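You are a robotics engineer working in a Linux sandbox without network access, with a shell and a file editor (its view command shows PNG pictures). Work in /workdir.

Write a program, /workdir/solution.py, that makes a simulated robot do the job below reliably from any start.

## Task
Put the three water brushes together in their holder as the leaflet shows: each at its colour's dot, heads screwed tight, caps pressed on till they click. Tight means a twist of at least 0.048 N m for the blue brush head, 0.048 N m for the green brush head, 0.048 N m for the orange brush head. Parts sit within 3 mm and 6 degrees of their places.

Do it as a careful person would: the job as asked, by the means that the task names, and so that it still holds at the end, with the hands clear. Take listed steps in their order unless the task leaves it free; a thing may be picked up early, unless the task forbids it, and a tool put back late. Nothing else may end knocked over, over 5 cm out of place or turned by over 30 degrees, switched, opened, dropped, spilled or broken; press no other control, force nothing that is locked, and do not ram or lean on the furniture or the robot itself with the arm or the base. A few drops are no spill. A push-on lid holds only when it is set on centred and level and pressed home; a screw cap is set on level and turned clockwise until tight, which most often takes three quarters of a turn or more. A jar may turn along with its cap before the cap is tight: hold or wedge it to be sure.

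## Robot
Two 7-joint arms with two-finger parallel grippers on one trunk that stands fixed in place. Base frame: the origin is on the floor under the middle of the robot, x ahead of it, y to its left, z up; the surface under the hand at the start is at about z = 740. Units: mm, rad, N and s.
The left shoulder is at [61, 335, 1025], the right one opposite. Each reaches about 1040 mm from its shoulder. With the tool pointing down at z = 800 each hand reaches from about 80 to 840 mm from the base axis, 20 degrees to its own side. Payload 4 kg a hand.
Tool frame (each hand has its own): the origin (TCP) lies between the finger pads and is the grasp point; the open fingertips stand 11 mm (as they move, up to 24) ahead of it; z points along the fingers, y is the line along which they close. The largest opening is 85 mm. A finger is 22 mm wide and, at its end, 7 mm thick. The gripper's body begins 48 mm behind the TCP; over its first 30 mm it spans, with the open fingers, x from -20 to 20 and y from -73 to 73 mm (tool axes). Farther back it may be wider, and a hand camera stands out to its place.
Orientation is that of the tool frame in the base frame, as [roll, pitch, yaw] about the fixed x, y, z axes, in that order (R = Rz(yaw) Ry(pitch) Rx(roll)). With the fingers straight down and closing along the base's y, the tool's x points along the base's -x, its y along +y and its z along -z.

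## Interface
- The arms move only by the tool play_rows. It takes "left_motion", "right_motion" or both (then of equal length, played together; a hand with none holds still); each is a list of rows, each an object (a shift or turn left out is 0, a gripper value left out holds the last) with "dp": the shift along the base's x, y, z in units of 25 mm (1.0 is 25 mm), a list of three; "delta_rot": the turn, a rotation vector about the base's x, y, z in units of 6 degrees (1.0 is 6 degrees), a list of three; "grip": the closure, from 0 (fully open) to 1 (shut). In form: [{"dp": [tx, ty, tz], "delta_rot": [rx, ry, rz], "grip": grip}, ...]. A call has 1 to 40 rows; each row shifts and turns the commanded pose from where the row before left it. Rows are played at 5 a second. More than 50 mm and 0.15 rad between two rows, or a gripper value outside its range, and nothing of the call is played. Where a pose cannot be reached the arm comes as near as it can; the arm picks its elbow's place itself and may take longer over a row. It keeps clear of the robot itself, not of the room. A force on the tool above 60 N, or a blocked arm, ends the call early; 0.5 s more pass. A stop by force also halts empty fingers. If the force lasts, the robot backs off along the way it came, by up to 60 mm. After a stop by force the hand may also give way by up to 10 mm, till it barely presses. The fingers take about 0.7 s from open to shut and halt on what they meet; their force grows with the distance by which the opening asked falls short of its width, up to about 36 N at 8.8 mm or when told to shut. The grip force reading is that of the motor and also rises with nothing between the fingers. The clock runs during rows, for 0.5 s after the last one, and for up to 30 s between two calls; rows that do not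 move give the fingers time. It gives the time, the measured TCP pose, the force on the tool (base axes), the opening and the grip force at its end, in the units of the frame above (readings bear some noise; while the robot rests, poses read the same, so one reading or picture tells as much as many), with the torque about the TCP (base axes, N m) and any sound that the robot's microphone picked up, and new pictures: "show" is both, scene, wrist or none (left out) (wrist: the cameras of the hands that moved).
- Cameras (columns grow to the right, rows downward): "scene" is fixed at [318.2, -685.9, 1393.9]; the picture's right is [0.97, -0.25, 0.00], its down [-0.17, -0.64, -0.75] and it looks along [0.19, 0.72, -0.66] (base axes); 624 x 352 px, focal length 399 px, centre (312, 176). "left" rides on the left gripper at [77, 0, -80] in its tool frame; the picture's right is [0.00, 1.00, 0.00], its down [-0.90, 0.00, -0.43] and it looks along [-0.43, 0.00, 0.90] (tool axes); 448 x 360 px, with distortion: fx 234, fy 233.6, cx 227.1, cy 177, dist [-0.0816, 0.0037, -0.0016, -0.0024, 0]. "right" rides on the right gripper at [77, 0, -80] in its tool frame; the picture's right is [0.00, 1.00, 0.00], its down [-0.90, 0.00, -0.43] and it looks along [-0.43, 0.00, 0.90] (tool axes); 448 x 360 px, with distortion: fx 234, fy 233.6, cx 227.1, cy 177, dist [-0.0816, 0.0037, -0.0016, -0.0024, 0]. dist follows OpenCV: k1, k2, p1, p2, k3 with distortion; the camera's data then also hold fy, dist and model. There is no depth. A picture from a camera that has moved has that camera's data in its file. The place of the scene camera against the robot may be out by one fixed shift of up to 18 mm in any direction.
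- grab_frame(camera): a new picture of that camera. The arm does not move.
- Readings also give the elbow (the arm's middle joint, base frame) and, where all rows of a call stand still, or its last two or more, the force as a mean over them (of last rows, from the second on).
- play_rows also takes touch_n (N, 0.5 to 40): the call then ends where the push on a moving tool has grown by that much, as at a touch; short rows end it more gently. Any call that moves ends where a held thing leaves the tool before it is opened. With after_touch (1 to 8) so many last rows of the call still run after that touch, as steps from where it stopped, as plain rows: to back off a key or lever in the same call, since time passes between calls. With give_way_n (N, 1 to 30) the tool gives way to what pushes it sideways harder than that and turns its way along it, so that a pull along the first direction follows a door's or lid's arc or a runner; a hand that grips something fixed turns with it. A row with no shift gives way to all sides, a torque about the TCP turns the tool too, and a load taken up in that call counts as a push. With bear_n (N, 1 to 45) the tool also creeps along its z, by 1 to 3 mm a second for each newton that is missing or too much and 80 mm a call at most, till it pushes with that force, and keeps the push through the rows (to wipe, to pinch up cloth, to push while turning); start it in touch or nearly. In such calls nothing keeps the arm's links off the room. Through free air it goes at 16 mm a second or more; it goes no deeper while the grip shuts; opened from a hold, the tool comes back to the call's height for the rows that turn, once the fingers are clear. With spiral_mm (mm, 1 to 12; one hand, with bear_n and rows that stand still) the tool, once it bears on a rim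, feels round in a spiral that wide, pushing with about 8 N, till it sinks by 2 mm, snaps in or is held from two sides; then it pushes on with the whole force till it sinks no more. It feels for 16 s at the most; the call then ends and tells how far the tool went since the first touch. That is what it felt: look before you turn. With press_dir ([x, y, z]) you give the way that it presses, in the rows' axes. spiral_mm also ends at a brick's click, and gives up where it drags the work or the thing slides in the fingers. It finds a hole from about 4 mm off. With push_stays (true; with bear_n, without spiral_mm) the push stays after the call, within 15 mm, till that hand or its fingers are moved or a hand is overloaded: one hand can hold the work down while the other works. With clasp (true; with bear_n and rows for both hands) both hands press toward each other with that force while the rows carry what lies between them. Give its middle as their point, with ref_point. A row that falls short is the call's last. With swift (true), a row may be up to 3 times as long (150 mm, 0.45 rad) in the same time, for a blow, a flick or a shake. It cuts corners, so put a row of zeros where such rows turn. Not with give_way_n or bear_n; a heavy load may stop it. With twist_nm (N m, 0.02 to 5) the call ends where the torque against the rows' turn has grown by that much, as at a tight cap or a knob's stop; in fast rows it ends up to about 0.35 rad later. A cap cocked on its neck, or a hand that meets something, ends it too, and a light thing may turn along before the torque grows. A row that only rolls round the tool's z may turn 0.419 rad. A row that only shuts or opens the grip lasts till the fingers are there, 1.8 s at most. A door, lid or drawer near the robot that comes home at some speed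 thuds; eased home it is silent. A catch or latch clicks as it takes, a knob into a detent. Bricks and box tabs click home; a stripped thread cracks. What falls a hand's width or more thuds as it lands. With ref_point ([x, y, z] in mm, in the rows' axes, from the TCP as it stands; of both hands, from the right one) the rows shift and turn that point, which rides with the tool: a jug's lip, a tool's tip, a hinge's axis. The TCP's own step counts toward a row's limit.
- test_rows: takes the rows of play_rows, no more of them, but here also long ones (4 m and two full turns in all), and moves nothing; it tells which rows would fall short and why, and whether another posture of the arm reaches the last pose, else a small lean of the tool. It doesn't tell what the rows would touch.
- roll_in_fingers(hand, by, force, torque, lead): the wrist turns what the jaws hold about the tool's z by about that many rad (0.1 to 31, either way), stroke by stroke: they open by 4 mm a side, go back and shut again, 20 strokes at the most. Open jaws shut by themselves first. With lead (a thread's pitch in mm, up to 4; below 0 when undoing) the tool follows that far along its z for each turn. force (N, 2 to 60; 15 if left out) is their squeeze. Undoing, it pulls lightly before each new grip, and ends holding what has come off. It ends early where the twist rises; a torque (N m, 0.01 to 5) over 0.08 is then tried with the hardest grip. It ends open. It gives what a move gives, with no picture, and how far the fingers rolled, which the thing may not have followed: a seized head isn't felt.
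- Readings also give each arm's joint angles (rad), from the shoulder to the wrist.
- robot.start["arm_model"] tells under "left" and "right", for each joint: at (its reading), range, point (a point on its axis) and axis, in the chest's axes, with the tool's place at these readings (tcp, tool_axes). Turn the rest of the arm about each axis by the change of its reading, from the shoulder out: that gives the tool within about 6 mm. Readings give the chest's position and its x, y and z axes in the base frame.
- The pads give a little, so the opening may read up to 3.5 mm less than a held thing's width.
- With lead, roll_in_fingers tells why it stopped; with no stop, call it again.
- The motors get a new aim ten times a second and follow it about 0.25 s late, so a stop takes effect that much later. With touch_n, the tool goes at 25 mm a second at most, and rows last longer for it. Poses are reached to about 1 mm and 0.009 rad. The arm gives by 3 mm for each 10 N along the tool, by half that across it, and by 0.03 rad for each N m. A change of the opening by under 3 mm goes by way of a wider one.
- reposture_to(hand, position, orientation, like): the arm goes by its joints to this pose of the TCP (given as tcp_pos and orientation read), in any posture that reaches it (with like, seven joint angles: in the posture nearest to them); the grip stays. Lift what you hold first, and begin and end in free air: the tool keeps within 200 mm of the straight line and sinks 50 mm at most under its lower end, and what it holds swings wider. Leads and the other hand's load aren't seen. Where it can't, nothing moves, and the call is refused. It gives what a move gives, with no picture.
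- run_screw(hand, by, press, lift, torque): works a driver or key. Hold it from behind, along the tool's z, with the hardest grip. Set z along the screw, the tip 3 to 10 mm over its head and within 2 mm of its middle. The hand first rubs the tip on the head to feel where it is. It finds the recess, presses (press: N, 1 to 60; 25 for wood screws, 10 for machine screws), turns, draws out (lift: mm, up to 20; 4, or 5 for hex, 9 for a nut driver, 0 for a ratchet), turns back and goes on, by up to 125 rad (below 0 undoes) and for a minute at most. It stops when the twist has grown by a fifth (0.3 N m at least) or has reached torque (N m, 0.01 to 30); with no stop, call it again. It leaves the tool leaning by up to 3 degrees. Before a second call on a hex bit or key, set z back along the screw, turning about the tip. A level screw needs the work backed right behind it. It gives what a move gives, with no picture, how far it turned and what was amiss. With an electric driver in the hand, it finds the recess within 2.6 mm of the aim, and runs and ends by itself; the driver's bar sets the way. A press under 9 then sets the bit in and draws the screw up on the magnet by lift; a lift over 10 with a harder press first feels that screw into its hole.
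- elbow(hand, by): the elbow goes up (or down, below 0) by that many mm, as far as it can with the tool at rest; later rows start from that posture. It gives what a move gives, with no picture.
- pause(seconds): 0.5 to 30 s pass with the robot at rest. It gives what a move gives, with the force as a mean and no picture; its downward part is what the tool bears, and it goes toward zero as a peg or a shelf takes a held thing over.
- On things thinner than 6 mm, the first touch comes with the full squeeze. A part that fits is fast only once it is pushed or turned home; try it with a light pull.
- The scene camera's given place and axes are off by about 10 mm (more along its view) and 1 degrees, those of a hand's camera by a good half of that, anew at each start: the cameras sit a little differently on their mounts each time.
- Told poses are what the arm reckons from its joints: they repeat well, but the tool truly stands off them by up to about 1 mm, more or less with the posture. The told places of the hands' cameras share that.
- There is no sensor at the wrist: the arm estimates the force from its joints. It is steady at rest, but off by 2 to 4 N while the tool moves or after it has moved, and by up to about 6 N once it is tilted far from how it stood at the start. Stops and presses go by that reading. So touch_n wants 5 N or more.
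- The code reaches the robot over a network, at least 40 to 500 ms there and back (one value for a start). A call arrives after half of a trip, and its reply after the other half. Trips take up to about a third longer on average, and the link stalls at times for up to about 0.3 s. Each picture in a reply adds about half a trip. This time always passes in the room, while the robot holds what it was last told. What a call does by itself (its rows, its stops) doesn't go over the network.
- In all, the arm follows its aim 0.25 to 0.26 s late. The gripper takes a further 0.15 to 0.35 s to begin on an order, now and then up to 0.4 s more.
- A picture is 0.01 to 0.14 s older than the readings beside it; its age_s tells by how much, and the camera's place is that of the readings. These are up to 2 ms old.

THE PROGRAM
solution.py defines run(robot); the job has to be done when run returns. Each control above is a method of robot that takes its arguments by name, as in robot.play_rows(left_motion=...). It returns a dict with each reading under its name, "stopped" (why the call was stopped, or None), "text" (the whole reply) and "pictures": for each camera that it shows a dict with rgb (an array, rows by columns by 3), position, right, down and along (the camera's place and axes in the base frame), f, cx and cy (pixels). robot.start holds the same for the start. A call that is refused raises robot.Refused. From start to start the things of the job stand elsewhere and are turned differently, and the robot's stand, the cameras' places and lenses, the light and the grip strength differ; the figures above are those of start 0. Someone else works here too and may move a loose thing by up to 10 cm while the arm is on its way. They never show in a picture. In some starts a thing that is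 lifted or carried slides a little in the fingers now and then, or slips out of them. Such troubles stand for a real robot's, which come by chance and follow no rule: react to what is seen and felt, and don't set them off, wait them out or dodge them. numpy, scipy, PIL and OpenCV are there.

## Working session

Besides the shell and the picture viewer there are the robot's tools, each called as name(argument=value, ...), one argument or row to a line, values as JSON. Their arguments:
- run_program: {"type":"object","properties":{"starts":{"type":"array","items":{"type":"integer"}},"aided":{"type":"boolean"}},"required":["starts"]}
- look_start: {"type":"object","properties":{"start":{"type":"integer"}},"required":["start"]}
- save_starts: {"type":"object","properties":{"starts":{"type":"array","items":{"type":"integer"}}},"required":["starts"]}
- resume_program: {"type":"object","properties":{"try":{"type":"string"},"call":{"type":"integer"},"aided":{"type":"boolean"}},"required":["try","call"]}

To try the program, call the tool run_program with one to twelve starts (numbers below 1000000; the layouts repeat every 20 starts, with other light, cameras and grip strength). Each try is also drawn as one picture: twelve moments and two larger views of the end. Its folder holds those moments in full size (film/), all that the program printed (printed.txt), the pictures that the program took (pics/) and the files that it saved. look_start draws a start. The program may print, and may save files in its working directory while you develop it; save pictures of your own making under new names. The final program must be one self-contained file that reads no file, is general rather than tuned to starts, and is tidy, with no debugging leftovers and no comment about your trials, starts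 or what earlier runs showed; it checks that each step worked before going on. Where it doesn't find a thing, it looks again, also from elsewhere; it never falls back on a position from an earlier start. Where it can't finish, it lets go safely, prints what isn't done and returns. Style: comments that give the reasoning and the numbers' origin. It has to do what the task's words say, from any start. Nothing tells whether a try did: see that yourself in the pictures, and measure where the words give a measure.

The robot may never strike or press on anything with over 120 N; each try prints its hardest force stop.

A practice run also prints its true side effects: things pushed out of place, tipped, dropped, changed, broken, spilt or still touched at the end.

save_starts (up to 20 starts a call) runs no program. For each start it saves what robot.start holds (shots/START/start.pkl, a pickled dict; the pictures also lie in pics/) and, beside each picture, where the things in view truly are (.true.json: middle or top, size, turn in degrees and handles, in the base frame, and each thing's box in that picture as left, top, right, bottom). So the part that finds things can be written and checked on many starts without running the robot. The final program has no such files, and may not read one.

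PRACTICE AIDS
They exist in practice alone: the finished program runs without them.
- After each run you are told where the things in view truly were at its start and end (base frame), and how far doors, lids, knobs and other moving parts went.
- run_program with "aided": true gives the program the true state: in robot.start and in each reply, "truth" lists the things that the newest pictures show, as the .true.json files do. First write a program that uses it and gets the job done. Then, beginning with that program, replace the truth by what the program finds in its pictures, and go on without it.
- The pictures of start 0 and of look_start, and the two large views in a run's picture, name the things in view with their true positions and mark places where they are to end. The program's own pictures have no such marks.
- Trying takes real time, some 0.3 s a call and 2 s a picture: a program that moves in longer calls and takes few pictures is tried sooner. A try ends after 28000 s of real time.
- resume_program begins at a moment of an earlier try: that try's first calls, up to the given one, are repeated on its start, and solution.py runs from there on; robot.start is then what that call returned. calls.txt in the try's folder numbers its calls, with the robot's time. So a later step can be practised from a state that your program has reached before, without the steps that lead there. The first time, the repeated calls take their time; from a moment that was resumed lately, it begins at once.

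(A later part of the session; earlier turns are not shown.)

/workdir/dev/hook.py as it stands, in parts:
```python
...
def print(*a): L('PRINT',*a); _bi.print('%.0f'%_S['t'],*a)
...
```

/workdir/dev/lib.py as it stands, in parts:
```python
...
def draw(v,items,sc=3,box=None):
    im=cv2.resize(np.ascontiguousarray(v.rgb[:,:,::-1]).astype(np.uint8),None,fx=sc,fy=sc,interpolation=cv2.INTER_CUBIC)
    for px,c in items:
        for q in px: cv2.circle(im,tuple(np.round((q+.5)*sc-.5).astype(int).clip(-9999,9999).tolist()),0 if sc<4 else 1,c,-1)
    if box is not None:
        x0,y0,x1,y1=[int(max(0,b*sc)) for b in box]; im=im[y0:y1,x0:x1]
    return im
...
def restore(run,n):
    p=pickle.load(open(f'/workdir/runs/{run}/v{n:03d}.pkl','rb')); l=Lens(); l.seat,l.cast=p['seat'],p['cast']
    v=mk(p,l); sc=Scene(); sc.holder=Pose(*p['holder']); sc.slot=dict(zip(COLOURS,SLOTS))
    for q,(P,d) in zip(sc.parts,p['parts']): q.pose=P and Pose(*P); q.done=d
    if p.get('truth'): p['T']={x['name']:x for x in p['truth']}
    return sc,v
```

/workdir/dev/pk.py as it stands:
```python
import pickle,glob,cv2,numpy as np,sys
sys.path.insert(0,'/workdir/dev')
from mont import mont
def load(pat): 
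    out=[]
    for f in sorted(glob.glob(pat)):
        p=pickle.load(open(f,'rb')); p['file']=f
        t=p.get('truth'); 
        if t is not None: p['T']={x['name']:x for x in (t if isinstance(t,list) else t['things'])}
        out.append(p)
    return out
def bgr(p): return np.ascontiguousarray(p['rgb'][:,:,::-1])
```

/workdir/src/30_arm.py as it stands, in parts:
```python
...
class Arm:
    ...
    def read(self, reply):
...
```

```bash
cd /workdir; cat src/25_scene.py; cat dev/hook.py dev/f.sh dev/lib.py dev/build.sh; ls runs | tail -20
```

```text
# ---------------------------------------------------------------------------- the scene

SURE = 0.7      # outline match that tells a part; a head taken for a cap gets about half
NEAR = 420.0    # from farther off, a part is under 8 px wide
# How far a fit may shift (mm) and turn (rad) a part, in the part's own axes.
STANDING_SPREAD = (6.0, 6.0, 0.05, 0.001, 0.001, 1e-4)
LYING_SPREAD = (0.05, 6.0, 6.0, 0.2, 0.001, 1e-4)
FREE_SPREAD = (10.0, 10.0, 10.0, 0.4, 0.4, 1e-4)


def lying(middle, yaw, kind):
    """A lying part whose coloured middle is at `middle`; its x points down."""
    axes = about_z(yaw) @ about_y(90)
    return Pose(middle - MIDDLE[kind] * axes[:, 2], axes)


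def is_standing(pose):
    return abs(pose.lean - 90) > 60


def upright(kind, pose):
    """A standing part's pose as if it stood on its foot; a cap looks the same either way."""
    return end_for_end(kind, pose) if pose.lean > 90 else pose


def beads(kind, pose):
    """A part as a row of balls, each as (x, y, z, radius)."""
    heights = np.linspace(4.0, LENGTH[kind] - 4.0, int(LENGTH[kind] / 8))
    rings = np.vstack(SHAPE[kind])
    return np.c_[pose.along(heights), np.interp(heights, rings[:, 0], rings[:, 1]) + 0.5]


def rim_points(xs, ys, z):
    x, y = (np.arange(low, high + 1, 6.0) for low, high in (xs, ys))
    return ([(a, b, z, 0.0) for a in x for b in ys] + [(a, b, z, 0.0) for a in xs for b in y])


# Edges and small things that a box of the hand could meet between its corners. The edges count
# from 4 mm down, because fingertips may pass close over them.
FIXED_BEADS = np.array(
    rim_points(BOARD_X, BOARD_Y, -HOLDER_HIGH - 4.0)
    + rim_points(*((-half, half) for half in HOLDER_HALF), -4.0)
    + [(x, y, z - HOLDER_HIGH, 5.0) for x, y in PEGS + BRACKETS for z in (4.0, PEG_HIGH - 4.0)])


class Scene:
    """Where the holder and the parts are believed to be, and what the hands must keep clear of."""

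    def __init__(self):
        self.holder = self.slot = None
        self.parts = [Part(kind, colour) for kind in KINDS for colour in COLOURS]

    def part(self, kind, colour):
        return self.parts[KINDS.index(kind) * len(COLOURS) + COLOURS.index(colour)]

    def seat(self, kind, colour):
        return self.holder * Pose([0.0, self.slot[colour], SEAT[kind]])

    def below(self, part):
        """The part that a head or a cap goes on."""
        return self.part(KINDS[KINDS.index(part.kind) - 1], part.colour)

    def on_seat(self, part):
        """Whether the part is on its seat already, fastened or not."""
        x, y, z = self.seat(part.kind, part.colour).local(part.pose.p)
        return part.pose.lean < 5 and np.hypot(x, y) < 5 and abs(z) < 10

    def filled(self):
        return [colour for colour in COLOURS if self.part("barrel", colour).done]

    def move_holder(self, pose):
        """Take a new reckoning of the holder's pose, level; the parts' places go with it."""
        pose = Pose(pose.p, about_z(heading(pose.R[:, 0])))
        for part in self.parts:
            if part.done:
                part.pose = pose * self.holder.inverse() * part.pose
            elif part.pose is not None:
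                part.pose = part.pose.shifted(pose.p - self.holder.p)
        self.holder = pose

    def level(self, points):
        """The height of the table, the board or the holder under each point."""
        x, y, _ = np.moveaxis(self.holder.local(points), -1, 0)
        board = (x > BOARD_X[0]) & (x < BOARD_X[1]) & (y > BOARD_Y[0]) & (y < BOARD_Y[1])
        holder = (np.abs(x) < HOLDER_HALF[0]) & (np.abs(y) < HOLDER_HALF[1])
        return self.holder.p[2] - HOLDER_HIGH * ~holder - BOARD_THICK * ~board

    def over_backdrop(self, points):
        """Each point's height over what stands behind the board, or over the wall.

        The baskets begin 10 mm behind the board, with rims a little above the holder's top; the
        leaflet, 420 mm wide, leans back from 60 mm behind it, up to 215 mm above the holder's top.
        """
        x, y, z = np.moveaxis(self.holder.local(points), -1, 0)
        back = x - BOARD_X[1]
        baskets = np.where(back > 10.0, np.minimum(13.0 + 0.6 * (back - 10.0), 70.0), -1000.0)
        leaflet = np.where(np.abs(y) < 230.0, np.minimum(-52.0 + 2.2 * (back - 50.0), 225.0), -1000.0)
        return z - np.where(y > WALL_Y, 1000.0, np.maximum(baskets, leaflet))

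    def behind_wood(self, eye, points):
        """Which points the holder or the board hides from the eye."""
        start, ray = self.holder.local(eye), (points - eye) @ self.holder.R + 1e-9
        hidden = np.zeros(len(points), bool)
        for low, high in (((-HOLDER_HALF[0], -HOLDER_HALF[1], -60), (*HOLDER_HALF, 0.0)),
                          ((BOARD_X[0], BOARD_Y[0], -60), (BOARD_X[1], BOARD_Y[1], -HOLDER_HIGH))):
            near, far = np.sort([(low - start) / ray, (high - start) / ray], axis=0)
            enters = near.max(axis=1)
            # Up to 3 mm of wood in the way is put down to error, so that feet still show.
            hidden |= (enters < far.min(axis=1)) & ((1 - enters) * np.linalg.norm(ray, axis=1) > 3.0)
        return hidden

    def obstacles(self, skip):
        fixed = np.c_[self.holder.at(FIXED_BEADS[:, :3]), FIXED_BEADS[:, 3]]
        return np.vstack([fixed] + [beads(part.kind, part.pose) for part in self.parts
                                    if part is not skip and part.pose is not None])

    def hand_gaps(self, tools, opening, skip=None):
        """The hand's least gap to things, and its least height over the level, at these poses."""
        boxes, balls = gripper_boxes(opening), self.obstacles(skip)
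        corners = box_corners(boxes).reshape(-1, 3)
        gap = height = 100.0
        for tool in tools:
            points = tool.at(corners)
            height = min(height, (points[:, 2] - self.level(points)).min())
            gap = min(gap, self.over_backdrop(points).min())
            near = balls[np.all((balls[:, :3] > points.min(0) - 40) & (balls[:, :3] < points.max(0) + 40), 1)]
            if len(near):
                local = tool.local(near[:, :3])[:, None]
                outside = np.maximum(boxes[:, 0] - local, local - boxes[:, 1]).clip(0)
                gap = min(gap, (np.linalg.norm(outside, axis=2).min(axis=1) - near[:, 3]).min())
        return gap, height

    def part_gaps(self, part, poses):
        """The same for a part at these poses."""
        own = np.vstack([beads(part.kind, pose) for pose in poses])
        balls = self.obstacles(part)
        gaps = cdist(own[:, :3], balls[:, :3]) - own[:, 3:] - balls[:, 3]
        return (min(gaps.min(), self.over_backdrop(own[:, :3]).min()),
                (own[:, 2] - own[:, 3] - self.level(own[:, :3])).min())

    def in_view(self, part, eye):
        """Whether both ends of the part's coloured body would show to a camera at `eye`."""
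        ends = part.pose.along(np.array([0.2, 1.8]) * MIDDLE[part.kind])
        rays, balls = np.linspace(ends, eye, 25).reshape(-1, 3), self.obstacles(part)
        balls = balls[cdist(balls[:, :3], beads(part.kind, part.pose)[:, :3]).min(axis=1) > 7]   # not its peg
        return not self.behind_wood(eye, ends).any() and (cdist(rays, balls[:, :3]) - balls[:, 3]).min() > 3

    def free_spots(self, part, room, cost=lambda spot: 0.0):
        """Points on the board with that much room all round; the near and cheap ones come first."""
        spots = self.holder.at([(x, y, -HOLDER_HIGH) for x in range(-150, 71, 20) for y in range(-340, 341, 20)])
        spots = spots[cdist(spots[:, :2], self.obstacles(part)[:, :2]).min(axis=1) > room]
        chosen = []
        for spot in sorted(spots, key=lambda spot: np.linalg.norm(spot[:2] - part.pose.p[:2]) / 500 + cost(spot)):
            if all(np.linalg.norm(spot - other) > 70 for other in chosen):
                chosen.append(spot)
        return chosen

    def rested(self, kind, pose):
        """The pose set down exactly, if it nearly stands or lies on a level; else as it is."""
        middle = pose.along(MIDDLE[kind])
        if pose.lean < 4 and abs(pose.p[2] - self.level(pose.p)) < 3:
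            return Pose([*pose.p[:2], self.level(pose.p)], about_z(heading(pose.R[:, 0])))
        height = self.level(middle) + LYING_AXIS[kind]
        if abs(pose.lean - 90) < 4 and abs(middle[2] - height) < 3:
            return lying(np.r_[middle[:2], height], heading(pose.axis), kind)
        return pose

    def refit(self, sights, pose):
        """The pose fitted with its height and lean kept, which one picture is enough for."""
        pose = self.rested(sights[0].kind, pose)
        return fit_part(sights, pose, STANDING_SPREAD if is_standing(pose) else LYING_SPREAD)

    def guesses(self, colour, sights):
        """Poses, standing or lying on each level, that would make a blob of the part's colour."""
        kind, top = sights[0].kind, self.holder.p[2]
        for sight in sights:
            view = sight.view
            for blob in view.blobs(colour, 30):
                blob = blob[sight.hidden[np.int32(blob[:, 1]), np.int32(blob[:, 0])] == 0]
                if len(blob) < 30:
                    continue
                for level in (top - HOLDER_HIGH - BOARD_THICK, top - HOLDER_HIGH, top):
                    foot = view.on_level(blob[::2], level + MIDDLE[kind]).mean(axis=0) - MIDDLE[kind] * UP
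                    spots = view.on_level(blob[::2], level + LYING_AXIS[kind])
                    middle = spots.mean(axis=0)
                    yaw = heading(np.linalg.eigh(np.cov(spots[:, :2].T))[1][:, 1])
                    if self.may_rest(foot, level):
                        yield Pose(foot, self.holder.R)
                    if self.may_rest(middle, level):
                        yield lying(middle, yaw, kind)
                        if kind == "head":
                            yield lying(middle, yaw + 180, kind)
        for place in COLOURS if kind == "barrel" else [colour]:
            yield from (self.seat(kind, place).raised(height) for height in {0.0, LOOSE[kind]})

    def may_rest(self, point, level):
        """Whether that level is at hand there, on the part of the table that is not built over."""
        x, y, _ = self.holder.local(point)
        around = point + 4.0 * np.array([(1, 1, 0), (1, -1, 0), (-1, 1, 0), (-1, -1, 0)])
        return -230 < x < 205 and abs(y) < 650 and np.any(np.abs(self.level(around) - level) < 1)

    def best_fits(self, sights, guesses):
        """The most promising of the guesses, fitted, each with its match; the best comes first."""
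        tried = []
        for guess in sorted(guesses, key=lambda pose: -match(sights, pose, slack=1.0)):
            if len(tried) < 8 and not any(
                    np.linalg.norm(guess.p - t.p) < 8 and angle_between(guess.axis, t.axis) < 15 for t in tried):
                tried.append(guess)
        fits = [self.refit(sights, guess) for guess in tried]
        return sorted(((pose, match(sights, pose)) for pose in fits), key=lambda fit: -fit[1])

    def rival_match(self, sights, pose):
        """How well a head would match in a cap's place, or a cap in a head's."""
        kind = sights[0].kind
        if kind == "barrel":
            return 0.0
        other, middle = "cap" if kind == "head" else "head", pose.along(MIDDLE[kind])
        guesses = [lying(middle, heading(sign * pose.axis), other) for sign in (1, -1)]
        if is_standing(pose):
            guesses = [upright(kind, pose)]
        return self.best_fits([sight.taken_for(other) for sight in sights], guesses)[0][1]

    def search(self, part, views):
        """Look for a part anywhere in the pictures; gives its pose or None."""
        sights = [Sight(self, view, part) for view in views]

        def showing(pose):
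            return sum(sight.share(pose) > 0.6 and np.linalg.norm(pose.p - sight.view.camera.p) < NEAR
                       for sight in sights)

        def holds(pose, least):
            score = match(sights, pose)
            return score >= least and score > self.rival_match(sights, pose)

        fits = [pose for pose, _ in self.best_fits(sights, self.guesses(part.colour, sights)) if showing(pose)]
        # A part that leans on something has all its freedoms, so it takes two views and a closer match.
        leaning = (fit_part(sights, pose, FREE_SPREAD, (12, 7, 3, 2))
                   for pose in fits[:4] if not is_standing(pose) and showing(pose) > 1)
        pose = next((pose for pose in fits if holds(pose, SURE)), None) or next(
            (pose for pose in leaning if self.part_gaps(part, [pose])[1] > -4 and holds(pose, SURE + 0.1)), None)
        if pose is not None and part.kind == "barrel" and not is_standing(pose) and neck_sign(sights, pose) < 0:
            return end_for_end(part.kind, pose)
        return pose


# ============================ dev hook
import pickle as _pk, functools as _ft, traceback as _tb, builtins as _bi
np.set_printoptions(suppress=True,precision=1,linewidth=250)
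_log=open('log.txt','w'); _S={'t':0,'T':{},'n':0,'d':0}
def L(*a): _bi.print('%6.1f'%_S['t'],' '*_S['d'],*a,file=_log,flush=True)
def print(*a): L('PRINT',*a); _bi.print('%.0f'%_S['t'],*a)
def _tp(part):
    t=_S['T'].get(f'{part.colour} brush {part.kind}')
    return None if t is None else (t['centre'],t['yaw'],t['tilt'],t['foot_top_z'][0])
def _est(part):
    P=part.pose
    return None if P is None else (P.along(LENGTH[part.kind]/2).round(1).tolist(),round(heading(P.axis)) if P.lean>1 else 0,round(P.lean,1))
def _f(a):
    if isinstance(a,Part): return a.name
    if isinstance(a,Arm): return a.name
    if isinstance(a,Plan): return f'Plan({a.cost:.2f} {a.arm.name} {a.grip} {a.opening} {a.purpose} {a.goal})'
    if isinstance(a,View): return f'v{getattr(a,"n",0)}'
    if isinstance(a,Pose): return f'P{a.p}'
    if isinstance(a,(list,tuple)): return '['+','.join(map(_f,a))+']'
    return str(a)
def _wrap(cls,name,after=None,before=True):
    fn=getattr(cls,name)
    @_ft.wraps(fn)
    def w(self,*a,**k):
        if before: L(name,getattr(self,'name',''),*map(_f,a),k or '')
        _S['d']+=1
        try: r=fn(self,*a,**k)
        except Exception as e:
            if not isinstance(e,Trouble): L(_tb.format_exc())
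            raise
        finally: _S['d']-=1
        if after: after(self,r,*a)
        return r
    setattr(cls,name,w)
_read=Arm.read
def _r(self,reply):
    _S['t']=reply['clock']; n=self.name
    ex=[l[:150] for l in reply['text'].split('\n') if l and not l.startswith(('clock','left_','right_','chest','left joints allow','right joints allow'))]
    try: return _read(self,reply)
    finally: L('.',n[0],self.stance,'w',self.opening,'F',reply[n+'_contact_force'],'j',np.degrees(reply[n+'_joint angles']).round().astype(int).tolist(),'el',np.round(reply[n+'_elbow']).astype(int).tolist(),*ex)
Arm.read=_r
def _look(self):
    r=self.robot.grab_frame(camera=self.name); p=r['pictures'][self.name]
    v=View(p,self.lens,self.tool,self.opening); _S['n']+=1; v.n=_S['n']
    if 'truth' in r: _S['T']={t['name']:t for t in r['truth']}
    sc=self.scene
    _pk.dump(dict(p,cam=self.name,tcp=self.tool.p,R=self.tool.R,width=self.opening,truth=r.get('truth'),seat=self.lens.seat,cast=self.lens.cast,
        holder=(sc.holder.p,sc.holder.R),parts=[(q.pose and (q.pose.p,q.pose.R),q.done) for q in sc.parts]),open('v%03d.pkl'%v.n,'wb'))
    L('LOOK',v.n,*(['load',self.load.part.name,_est(self.load.part),'true',_tp(self.load.part)] if self.load else []))
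    return v
Arm.look=_look
for _n in ('find','take','mount','put_down','screw','check_mouth','park','advance','inspect','withdraw'):
    if hasattr(Job,_n): _wrap(Job,_n)
_wrap(Job,'learn_camera',lambda j,r,a:L('CAL',a.name,a.lens.seat*[1,1,1,57,57,57],j.scene.holder.p,round(heading(j.scene.holder.R[:,0]),2),_S['T'].get('brush holder',{}).get('centre')))
def _conf(j,r,part,view):
    s=[Sight(j.scene,view,part)]; L('CONF',part.name,_est(part),_tp(part),'m %.2f r %.2f'%(match(s,part.pose),j.scene.rival_match(s,part.pose)))
_wrap(Job,'confirm',_conf,False)
_wrap(Job,'seat_in_view',lambda j,r,part,*a:L('SEAT',part.name,r.p,'nominal',j.scene.seat(part.kind,part.colour).p,'true',_tp(j.scene.part('barrel',part.colour))),False)
_wrap(Scene,'search',lambda s,r,part,views:L('SEARCH',part.name,_f(views),r and (r.along(LENGTH[part.kind]/2),round(r.lean),'%.2f'%match([Sight(s,v,part) for v in views],r)),_tp(part)),False)
_wrap(Sight,'foot_offset',lambda s,r,*a:L('FOOT',r and round(r,2)),False)
_wrap(Arm,'reaches',lambda s,r,c:None if r else L('NOREACH',_f(c)),False)
_wrap(Arm,'feel',lambda s,r,*a:s.load and L('FELT',s.load.part.name,'foot over seat %.1f'%(s.load.part.pose.p[2]-s.scene.seat(s.load.part.kind,s.load.part.colour).p[2]),r))

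_wrap(Arm,'unwind')
#!/bin/bash
# f.sh run t0 t1 [pattern]
awk -v a=$2 -v b=$3 '$1>=a && $1<=b' /workdir/runs/$1/log.txt | grep -E "${4:-.}" | sed 's/ j \[.*el \[[^]]*\]//; s/  */ /g; s/the force on the tool changed.*/TOUCH/' | cut -c1-${W:-210}
import sys,glob,time; sys.path.insert(0,'/workdir/dev')
import os
from pk import *
for f in sorted(glob.glob('/workdir/src/[1-2]*.py')): exec(compile(open(f).read(),f,'exec'))
np.set_printoptions(suppress=True,precision=2,linewidth=200)
def mk(p,lens):
    v=View(p,lens,Pose(p["tcp"],p["R"]) if "tcp" in p else None,p.get("width",0)); v.p=p; return v
def calib(ps,verbose=False):
    lens=Lens(); vs=[]; ev=[]; first=None
    for p in ps:
        v=mk(p,lens); g=spot_holder(v,792)
        if g is None: 
            if verbose: print('no holder',p['file'])
            continue
        if first is None: learn_cast(v,g[0]); first=g=spot_holder(v,792)
        vs.append(v); ev.append(g[2])
    H,w=calibrate(vs,ev,Pose(first[0].p,about_z(heading(first[0].R[:,0]))))
    return lens,H,first[1],w,vs,ev
def draw(v,items,sc=3,box=None):
    im=cv2.resize(np.ascontiguousarray(v.rgb[:,:,::-1]).astype(np.uint8),None,fx=sc,fy=sc,interpolation=cv2.INTER_CUBIC)
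    for px,c in items:
        for q in px: cv2.circle(im,tuple(np.round((q+.5)*sc-.5).astype(int).clip(-9999,9999).tolist()),0 if sc<4 else 1,c,-1)
    if box is not None:
        x0,y0,x1,y1=[int(max(0,b*sc)) for b in box]; im=im[y0:y1,x0:x1]
    return im
def true_pose(t,kind):
    c=np.array(t['centre'],float); ft=t['foot_top_z']
    if t['tilt']<20:
        return Pose([c[0],c[1],ft[0]],about_z(t['yaw']+90))
    R=about_z(t['yaw']+90)@about_y(90)
    return Pose(np.r_[c[:2],(ft[0]+ft[1])/2]-R[:,2]*LENGTH[kind]/2,R)
def lens_of(s,cam):
    c=pickle.load(open('/workdir/dev/cal.pkl','rb'))[s,cam]; l=Lens(); l.seat,l.cast=c[0],c[1]; return l,Pose(c[2],c[3])
def crop(v,kind,P,sc=6,pad=6,extra=[]):
    allp=outline(v,kind,P)[1]; px=v.project(P.at(np.vstack(PIECES[kind])))
    tip=v.project(P.at([[0,0,LENGTH[kind]]]))
    return draw(v,[(allp,(255,0,255)),(tip,(0,0,255))]+extra,sc,np.r_[px.min(0)-pad,px.max(0)+pad])
def restore(run,n):
    p=pickle.load(open(f'/workdir/runs/{run}/v{n:03d}.pkl','rb')); l=Lens(); l.seat,l.cast=p['seat'],p['cast']
    v=mk(p,l); sc=Scene(); sc.holder=Pose(*p['holder']); sc.slot=dict(zip(COLOURS,SLOTS))
    for q,(P,d) in zip(sc.parts,p['parts']): q.pose=P and Pose(*P); q.done=d
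    if p.get('truth'): p['T']={x['name']:x for x in p['truth']}
    return sc,v
#!/bin/bash
cd /workdir
cat src/10_head.py > solution.py; printf '\n\n' >> solution.py; cat src/[2-9]*.py >> solution.py
[ "$1" = final ] || cat dev/hook.py >> solution.py
python3 -c "import ast;ast.parse(open('/workdir/solution.py').read())" && wc -l solution.py
010_start0
010_start10
010_start13
010_start15
011_start10
011_start14
011_start17
011_start4
011_start7
011_start8
012_start21
012_start22
012_start23
012_start25
012_start26
012_start28
012_start29
012_start31
012_start32
012_start37
```

```bash
cd /workdir; grep -n "PRINT" runs/012_start28/log.txt | head -8; ls runs/012_start28 | head -20; t=$(grep "PRINT" runs/012_start28/log.txt | head -1 | awk '{print $1}'); W=170 dev/f.sh 012_start28 $(python3 -c "print($t-95)") $t "LOOK|FOOT|FELT|SEAT|mount|put_down|PRINT|TOUCH|force|take"
```

```text
217: 219.6  PRINT Trying again: the orange head has slid in the fingers.
220: 223.1  PRINT Trying again: the right arm was stopped on its way.
223: 226.5  PRINT Trying again: the right arm was stopped on its way.
226: 229.7  PRINT Trying again: the right arm was stopped on its way.
229: 233.5  PRINT Trying again: the right arm did not get where it was sent.
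232: 235.5  PRINT Trying again: the right arm was stopped on its way.
235: 238.1  PRINT Trying again: the right arm was stopped on its way.
238: 240.6  PRINT Trying again: the right arm was stopped on its way.
calls.txt
film
film.png
log.txt
pics
printed.txt
solution.py
v001.pkl
v002.pkl
v003.pkl
v004.pkl
v005.pkl
v006.pkl
v007.pkl
v008.pkl
v009.pkl
v010.pkl
v011.pkl
v012.pkl
v013.pkl
 131.3 mount left 
 138.4 LOOK 22 load green barrel ([484.1, -80.3, 870.4], 0, 0.3) true ([484.0, -81.0, 871.0], -91.0, 0, 821.0)
 138.4 FOOT 0.68
 138.4 SEAT green barrel [484.9 -78.7 765. ] nominal [485. -79.7 765.3] true ([484.0, -81.0, 871.0], -91.0, 0, 821.0)
 140.8 FELT green barrel foot over seat 30.5 
 144.1 . l [464.5 -78.4 832.2 -0.2 -49.8] w 16.0 F [-0.8, 2.0, 1.1] stopped in row 13 (left hand): TOUCH
 145.4 . l [464.7 -78.5 832.1 -0.3 -50. ] w 16.0 F [-0.1, 1.4, -0.8] stopped in row 3 (left hand): TOUCH
 145.4 FELT green barrel foot over seat 0.6 
 148.2 LOOK 23
 148.2 take Plan(0.91 left [480.9 158.8 784.7 -0.5 40. ] 30.0 mount [464.5 -19.5 831.3 -0.5 -50. ]) blue barrel 
 154.1 LOOK 24
 158.9 LOOK 25
 166.9 mount left 
 174.4 LOOK 26 load blue barrel ([486.1, -19.4, 870.0], 0, 0.3) true ([485.0, -20.0, 869.0], -91.0, 0, 820.0)
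 174.4 FOOT 2.24
 174.4 SEAT blue barrel [486. -18.7 764.7] nominal [485.5 -19.7 765.3] true ([485.0, -20.0, 869.0], -91.0, 0, 820.0)
 176.7 FELT blue barrel foot over seat 30.4 
 180.9 . l [465.1 -18.8 832.1 -0.4 -49.9] w 16.0 F [0.1, 1.5, 0.4] stopped in row 13 (left hand): TOUCH
 182.2 . l [464.4 -18.7 831.9 -0.4 -50.2] w 16.0 F [0.9, 1.0, 0.2] stopped in row 3 (left hand): TOUCH
 182.2 FELT blue barrel foot over seat 1.3 
 184.8 LOOK 27
 192.3 take Plan(1.11 right [ 379. -273.5 786.3 240. 0. ] 30.0 mount [ 484.5 -139.7 884.3 -123.4 -0. ]) orange head 
 196.6 LOOK 28
 200.3 LOOK 29
 208.6 mount right 
 212.1 LOOK 30 load orange head ([486.6, -139.0, 919.6], 0, 0.1) true ([486.0, -141.0, 919.0], -10.0, 0, 892.0)
 212.1 FOOT 2.17
 212.1 SEAT orange head [ 486.1 -138.6 854. ] nominal [ 485.9 -138.9 854. ] true ([485.0, -139.0, 815.0], -90.0, 0, 766.0)
 214.4 FELT orange head foot over seat 13.5 
 217.1 . r [ 485.9 -139.1 892.6 236.4 0. ] w 14.8 F [0.6, 0.3, 1.4] stopped in row 4 (right hand): TOUCH
 218.4 . r [ 486.4 -139.4 892.8 236.7 -0.2] w 14.8 F [0.7, -0.8, 1.0] stopped in row 3 (right hand): TOUCH
 218.4 FELT orange head foot over seat 9.4 
 219.6 LOOK 31 load orange head ([486.6, -139.3, 918.2], 0, 0.5) true ([486.0, -141.0, 917.0], -10.0, 1, 891.0)
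 219.6 FOOT 3.05
 219.6 PRINT Trying again: the orange head has slid in the fingers.
 219.6 put_down right [stand,lay] 
```

```bash
cd /workdir; sed -n 205,262p runs/012_start28/log.txt | cut -c1-330
```

```text
 212.1    SEAT orange head [ 486.1 -138.6  854. ] nominal [ 485.9 -138.9  854. ] true ([485.0, -139.0, 815.0], -90.0, 0, 766.0)
 212.1    feel right [ 485.6 -139.4  897.4 -123.4   -0.1] {'pace': 5.0}
 214.4     . r [ 484.5 -138.6  896.9  236.9   -0. ] w 14.8 F [0.8, 0.7, -0.4] j [31, 30, 10, 96, -6, 55, 38] el [244, -226, 1389]
 214.4    FELT orange head foot over seat 13.5 
 215.5    . r [ 485.5 -139.5  897.   236.4    0. ] w 14.8 F [0.9, 0.3, -0.6] j [31, 30, 10, 96, -6, 55, 38] el [244, -226, 1389]
 215.5    feel right [ 485.6 -139.4  885.7 -123.4   -0.1] 
 217.1     . r [ 485.9 -139.1  892.6  236.4    0. ] w 14.8 F [0.6, 0.3, 1.4] j [31, 30, 10, 96, -6, 54, 38] el [246, -225, 1387] stopped in row 4 (right hand): the force on the tool changed by as much as was asked; the commanded pose now lies on the row's line, as far along as t
 218.4     . r [ 486.4 -139.4  892.8  236.7   -0.2] w 14.8 F [0.7, -0.8, 1.0] j [30, 31, 10, 96, -6, 55, 39] el [249, -226, 1386] stopped in row 3 (right hand): the force on the tool changed by as much as was asked; the commanded pose now lies on the row's line, as far along as t
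 218.4    FELT orange head foot over seat 9.4 
 219.6    . r [ 486.1 -140.   921.6  236.7   -0.6] w 14.8 F [2.4, -0.1, -1.2] j [31, 28, 10, 93, -5, 59, 37] el [236, -231, 1394]
 219.6    LOOK 31 load orange head ([486.6, -139.3, 918.2], 0, 0.5) true ([486.0, -141.0, 917.0], -10.0, 1, 891.0)
 219.6    FOOT 3.05
 219.6  PRINT Trying again: the orange head has slid in the fingers.
 219.6  put_down  right [stand,lay] 
 223.1   . r [ 566.1 -131.5  857.5  210.3    2.3] w 14.5 F [0.7, -0.9, -0.7] j [30, 41, 15, 85, -13, 54, 19] el [303, -199, 1343] stops so far: 1, the hardest at 60 N stopped in row 12 (right hand): the force on the tool passed its limit at 60 N (the readings are from after the stop); the commanded pose is now the m
 223.1  PRINT Trying again: the right arm was stopped on its way.
 223.1  put_down  right [stand,lay] 
 226.5   . r [560.6 -60.2 855.4 150.   -0.1] w 14.5 F [-0.5, -1.0, 4.3] j [44, 48, 31, 74, -24, 65, -41] el [290, -114, 1304] stops so far: 2, the hardest at 62 N stopped in row 12 (right hand): the force on the tool passed its limit at 62 N (the readings are from after the stop); the commanded pose is now the m
 226.5  PRINT Trying again: the right arm was stopped on its way.
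 226.5  put_down  right [stand,lay] 
 229.7   . r [497.3  62.3 854.9 120.5  -0.6] w 14.5 F [-1.5, -1.1, 3.7] j [59, 51, 36, 70, -30, 69, -81] el [237, -51, 1286] stops so far: 3, the hardest at 64 N stopped in row 11 (right hand): the force on the tool passed its limit at 64 N (the readings are from after the stop); the commanded pose is now the m
 229.7  PRINT Trying again: the right arm was stopped on its way.
 229.7  put_down  right [stand,lay] 
 233.5   . r [499.3  69.4 853.6 210.3   0.5] w 14.5 F [-4.3, -1.3, 55.9] j [49, 48, 14, 70, -13, 63, -3] el [272, -98, 1305] stops so far: 3, the hardest at 64 N
 233.5  PRINT Trying again: the right arm did not get where it was sent.
 233.5  put_down  right [stand,lay] 
 235.5   . r [493.9  72.9 854.7 239.5   1.8] w 14.5 F [0.2, -1.7, 5.7] j [46, 47, 7, 72, -6, 60, 21] el [276, -113, 1314] stops so far: 4, the hardest at 64 N stopped in row 6 (right hand): the force on the tool passed its limit at 61 N (the readings are from after the stop); the commanded pose is now the me
 235.5  PRINT Trying again: the right arm was stopped on its way.
 235.5  put_down  right [stand,lay] 
 238.1   . r [494.8  69.6 854.2 269.9   0.5] w 14.5 F [-1.3, -2.0, 5.7] j [41, 48, -2, 69, 1, 63, 47] el [300, -130, 1307] stops so far: 5, the hardest at 64 N stopped in row 8 (right hand): the force on the tool passed its limit at 60 N (the readings are from after the stop); the commanded pose is now the me
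 238.1  PRINT Trying again: the right arm was stopped on its way.
 238.1  put_down  right [stand,lay] 
 240.6   . r [492.6  68.9 854.  300.   -0.2] w 14.5 F [-2.3, -3.5, 6.7] j [38, 49, -10, 68, 8, 65, 72] el [314, -141, 1302] stops so far: 6, the hardest at 64 N stopped in row 8 (right hand): the force on the tool passed its limit at 62 N (the readings are from after the stop); the commanded pose is now the me
 240.6  PRINT Trying again: the right arm was stopped on its way.
 240.6  put_down  right [stand,lay] 
 243.2   . r [437.5 100.5 815.3 300.1   0.2] w 14.8 F [0.8, -0.7, -0.4] j [43, 49, -10, 76, 9, 55, 65] el [294, -118, 1302] stops so far: 6, the hardest at 64 N
 243.2   feel right [435.3 100.1 780.4 300.   -0.1] 
 245.0    . r [436.3 101.2 808.2 300.2  -0.1] w 14.8 F [0.1, 0.5, -0.2] j [44, 49, -10, 77, 10, 54, 65] el [294, -114, 1300] stops so far: 6, the hardest at 64 N stopped in row 5 (right hand): the force on the tool changed by as much as was asked; the commanded pose now lies on the row's line, as far along as t
 246.8    . r [435.4 101.3 799.7 300.2   0.2] w 15.2 F [-1.2, 0.0, -0.4] j [43, 50, -10, 77, 9, 54, 65] el [299, -113, 1294] stops so far: 6, the hardest at 64 N stopped in row 6 (right hand): the force on the tool changed by as much as was asked; the commanded pose now lies on the row's line, as far along as t
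 249.0    . r [436.2  99.6 781.4 300.   -0.4] w 16.0 F [-0.9, 1.1, 3.1] j [44, 52, -10, 78, 10, 51, 64] el [302, -106, 1286] stops so far: 6, the hardest at 64 N
 249.0   FELT orange head foot over seat -102.0 
 250.3   . r [436.3  98.4 780.9 299.7  -0.3] w 29.5 F [-0.5, -1.7, 3.2] j [44, 52, -10, 78, 10, 51, 64] el [302, -107, 1287] stops so far: 6, the hardest at 64 N
 252.7   . r [435.7  98.4 843.2 299.8  -0.3] w 29.5 F [1.0, -1.1, 0.5] j [43, 47, -11, 75, 9, 59, 64] el [287, -126, 1314] stops so far: 6, the hardest at 64 N
 252.7  advance  orange head 
 252.7   take  Plan(0.64 right [434.8 100.9 785.  285.    0. ] 30.0 mount [ 485.9 -138.9  883.   -93.4    0. ]) orange head 
 254.5    . r [435.4 101.4 851.1 284.8   0.1] w 29.5 F [-0.5, -0.6, 1.0] j [45, 46, -8, 74, 6, 60, 52] el [279, -121, 1317] stops so far: 6, the hardest at 64 N
 254.5    LOOK 32
 254.5  PRINT Trying again: the orange head is not where it was.
 254.5  advance  orange head 
 254.5   find  [orange head] 
 254.5    park  right 
 259.1     . r [ 378.5 -500.5 1049.3  217.4   -0. ] w 29.5 F [-0.2, -0.2, -0.7] j [-9, 8, 22, 98, -3, 75, 69] el [117, -345, 1441] stops so far: 6, the hardest at 64 N
 260.9    . l [ 380.3  360.1 1052.6  138.7   -0.3] w 85.2 F [0.0, -0.1, -0.5] j [31, 2, 38, 104, -1, 75, 49] el [80, 326, 1445] stops so far: 6, the hardest at 64 N
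 262.4    . l [ 387.3  308.4 1026.4  109.5   -2.8] w 85.2 F [-0.1, 2.0, -0.6] j [34, 5, 32, 105, 0, 71, 68] el [98, 311, 1443] stops so far: 6, the hardest at 64 N
 264.0    . l [395.7 244.7 994.2  72.9  -5.7] w 85.2 F [-1.4, 0.9, 0.2] j [39, 9, 22, 108, 3, 64, 90] el [116, 293, 1440] stops so far: 6, the hardest at 64 N
 265.9    . l [405.7 167.3 956.4  29.1  -9.1] w 85.2 F [-0.8, 0.1, -0.3] j [44, 13, 15, 111, 6, 52, 118] el [133, 268, 1435] stops so far: 6, the hardest at 64 N
 267.7    . l [414.  103.6 924.1  -7.7 -12.1] w 85.2 F [0.3, 0.9, -0.2] j [40, 17, 4, 113, 7, 40, 146] el [156, 256, 1428] stops so far: 6, the hardest at 64 N
 267.7    LOOK 33
```

View /workdir/runs/012_start28/film.png

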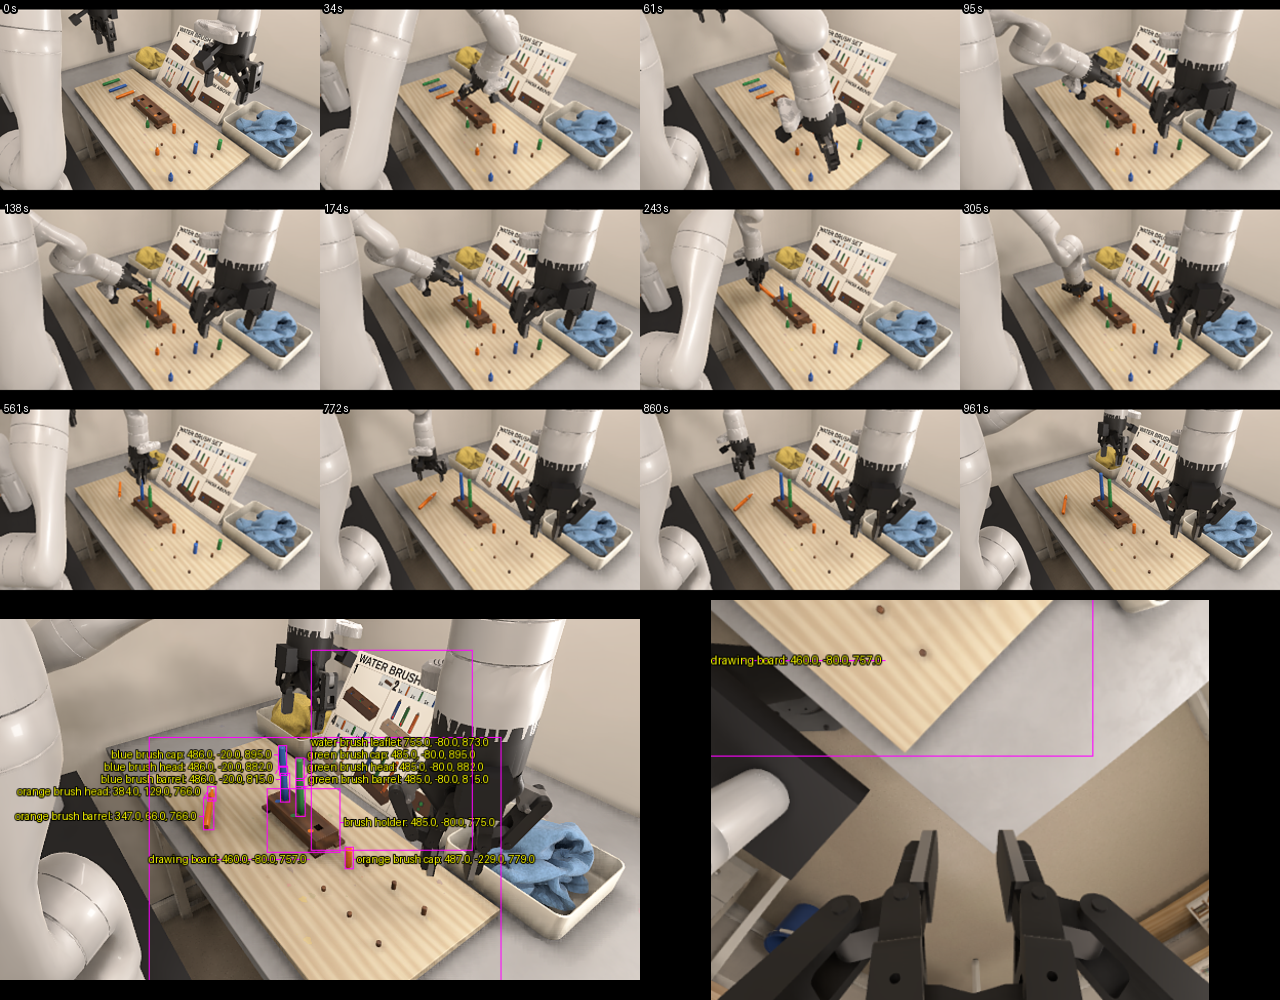

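```bash
cd /workdir; for r in runs/012_*; do echo $r $(grep "CAL right" $r/log.txt | cut -c1-140); grep -E "LOOK.*load.*head|FELT.*head|FOOT" $r/log.txt | awk '/load/{f=1} f' | sed 's/  */ /g' | head -4 | cut -c1-130; done
```

```text
runs/012_start21 47.6 CAL right [ 5.7 -6.3 6.6 0.4 -0.1 -0. ] [486.4 -80. 792.4] 0.34 [485.0, -80.0, 775.0]
 187.8 LOOK 29 load orange head ([485.9, -137.7, 919.5], 0, 0.4) true ([485.0, -138.0, 921.0], -165.0, 1, 895.0)
 187.8 FOOT -1.06
 190.0 FELT orange head foot over seat 13.4 
 197.4 FELT orange head foot over seat 6.1 
runs/012_start22 48.0 CAL right [ 0.6 -2.6 5.5 -0.1 0. -0.3] [535.5 -30.9 791.8] -0.07 [535.0, -30.0, 775.0]
 223.2 LOOK 30 load orange head ([536.0, -91.2, 920.6], 0, 0.2) true ([536.0, -91.0, 921.0], 152.0, 0, 895.0)
 223.2 FOOT 0.12
 225.2 FELT orange head foot over seat 13.2 
 226.8 FELT orange head foot over seat 5.9 
runs/012_start23 59.7 CAL right [ 4.8 6.9 -0.2 -0.4 0.2 -0.9] [485.4 19.4 792.6] 0.04 [485.0, 20.0, 775.0]
 263.1 LOOK 29 load orange head ([485.0, -40.2, 921.3], 0, 0.3) true ([485.0, -40.0, 921.0], 99.0, 1, 895.0)
 263.1 FOOT -0.18
 265.8 FELT orange head foot over seat 14.6 
 272.1 FELT orange head foot over seat 6.1 
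runs/012_start25 44.4 CAL right [ 3.1 2.9 5.9 -0.7 0.3 0.2] [435.3 -29.5 791.8] 0.02 [435.0, -30.0, 775.0]
 211.5 LOOK 29 load orange head ([434.1, -90.5, 919.7], 0, 0.1) true ([435.0, -90.0, 921.0], -43.0, 0, 895.0)
 211.5 FOOT 0.25
 213.4 FELT orange head foot over seat 13.6 
 221.4 FELT orange head foot over seat 5.8 
runs/012_start26 54.1 CAL right [ 2.6 -1. -6.2 -0.3 0.3 -0.1] [484.2 -29.6 792.3] 0.3 [485.0, -30.0, 775.0]
 219.9 LOOK 29 load orange head ([485.3, -89.7, 920.9], 0, 0.1) true ([486.0, -89.0, 921.0], 42.0, 0, 895.0)
 219.9 FOOT -0.25
 222.5 FELT orange head foot over seat 14.5 
 228.2 FELT orange head foot over seat 6.1 
runs/012_start28 48.5 CAL right [-2.6 -0.5 -2.3 -0.3 0.4 0. ] [485.7 -78.9 790. ] 0.26 [485.0, -80.0, 775.0]
 212.1 LOOK 30 load orange head ([486.6, -139.0, 919.6], 0, 0.1) true ([486.0, -141.0, 919.0], -10.0, 0, 892.0)
 212.1 FOOT 2.17
 214.4 FELT orange head foot over seat 13.5 
 218.4 FELT orange head foot over seat 9.4 
runs/012_start29 54.2 CAL right [-4.7 -0.3 -0.7 -0.2 0.6 0.2] [486. 69.3 793. ] -0.03 [485.0, 70.0, 775.0]
 224.1 LOOK 29 load orange head ([485.6, 10.6, 919.5], 0, 0.2) true ([485.0, 11.0, 921.0], -171.0, 0, 895.0)
 224.1 FOOT -1.25
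 226.5 FELT orange head foot over seat 13.7 
 231.3 FELT orange head foot over seat 6.2 
runs/012_start31 45.8 CAL right [-2.6 3.9 -7.4 -0.4 -0.3 0.1] [434.7 120.7 791.3] 0.34 [435.0, 120.0, 775.0]
 219.7 LOOK 31 load orange head ([435.0, 60.7, 920.6], 0, 0.4) true ([435.0, 61.0, 922.0], -5.0, 0, 896.0)
 219.7 FOOT -0.53
 221.8 FELT orange head foot over seat 13.4 
 224.8 FELT orange head foot over seat 5.9 
runs/012_start32 43.7 CAL right [ 4.8 -3.8 -3.1 -0.3 0.2 -0.4] [534.9 69.2 792. ] -0.15 [535.0, 70.0, 775.0]
 191.2 LOOK 29 load orange head ([535.0, 10.7, 920.6], 0, 0.2) true ([535.0, 10.0, 921.0], 0.0, 0, 895.0)
 191.2 FOOT 0.58
 193.4 FELT orange head foot over seat 13.4 
 199.3 FELT orange head foot over seat 6.0 
runs/012_start37 50.5 CAL right [ 5.5 -0.4 11.7 0.2 0.6 0.5] [533.9 119.8 792.8] -0.12 [535.0, 120.0, 775.0]
1304.9 LOOK 117 load green head ([534.1, 120.3, 919.9], 0, 0.2) true ([535.0, 119.0, 921.0], 10.0, 0, 895.0)
1304.9 FOOT 1.92
1307.4 FELT green head foot over seat 14.0 
1312.7 FELT green head foot over seat 6.1 
```

```bash
cd /workdir; cat > dev/t11.py <<'E'
exec(open('/workdir/dev/lib.py').read())
ims=[]
for n in (30,31):
    sc,v=restore('012_start28',n)
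    for k in ('orange brush barrel','orange brush head'): print(v.p['T'][k])
    im=draw(v,[],4,(150,100,310,300)); ims.append(im)
cv2.imwrite('/workdir/pics/a.png',np.hstack(ims))
E
python3 dev/t11.py
```

```text
{'name': 'orange brush barrel', 'centre': [485.0, -139.0, 815.0], 'size': [16.0, 13.0, 99.0], 'yaw': -90.0, 'tilt': 0, 'foot_top_z': [766.0, 865.0]}
{'name': 'orange brush head', 'centre': [486.0, -141.0, 919.0], 'size': [15.0, 15.0, 52.0], 'yaw': -10.0, 'tilt': 0, 'foot_top_z': [892.0, 945.0]}
{'name': 'orange brush barrel', 'centre': [485.0, -141.0, 844.0], 'size': [16.0, 13.0, 99.0], 'yaw': -90.0, 'tilt': 1, 'foot_top_z': [795.0, 894.0]}
{'name': 'orange brush head', 'centre': [486.0, -141.0, 917.0], 'size': [15.0, 15.0, 52.0], 'yaw': -10.0, 'tilt': 1, 'foot_top_z': [891.0, 943.0]}
```

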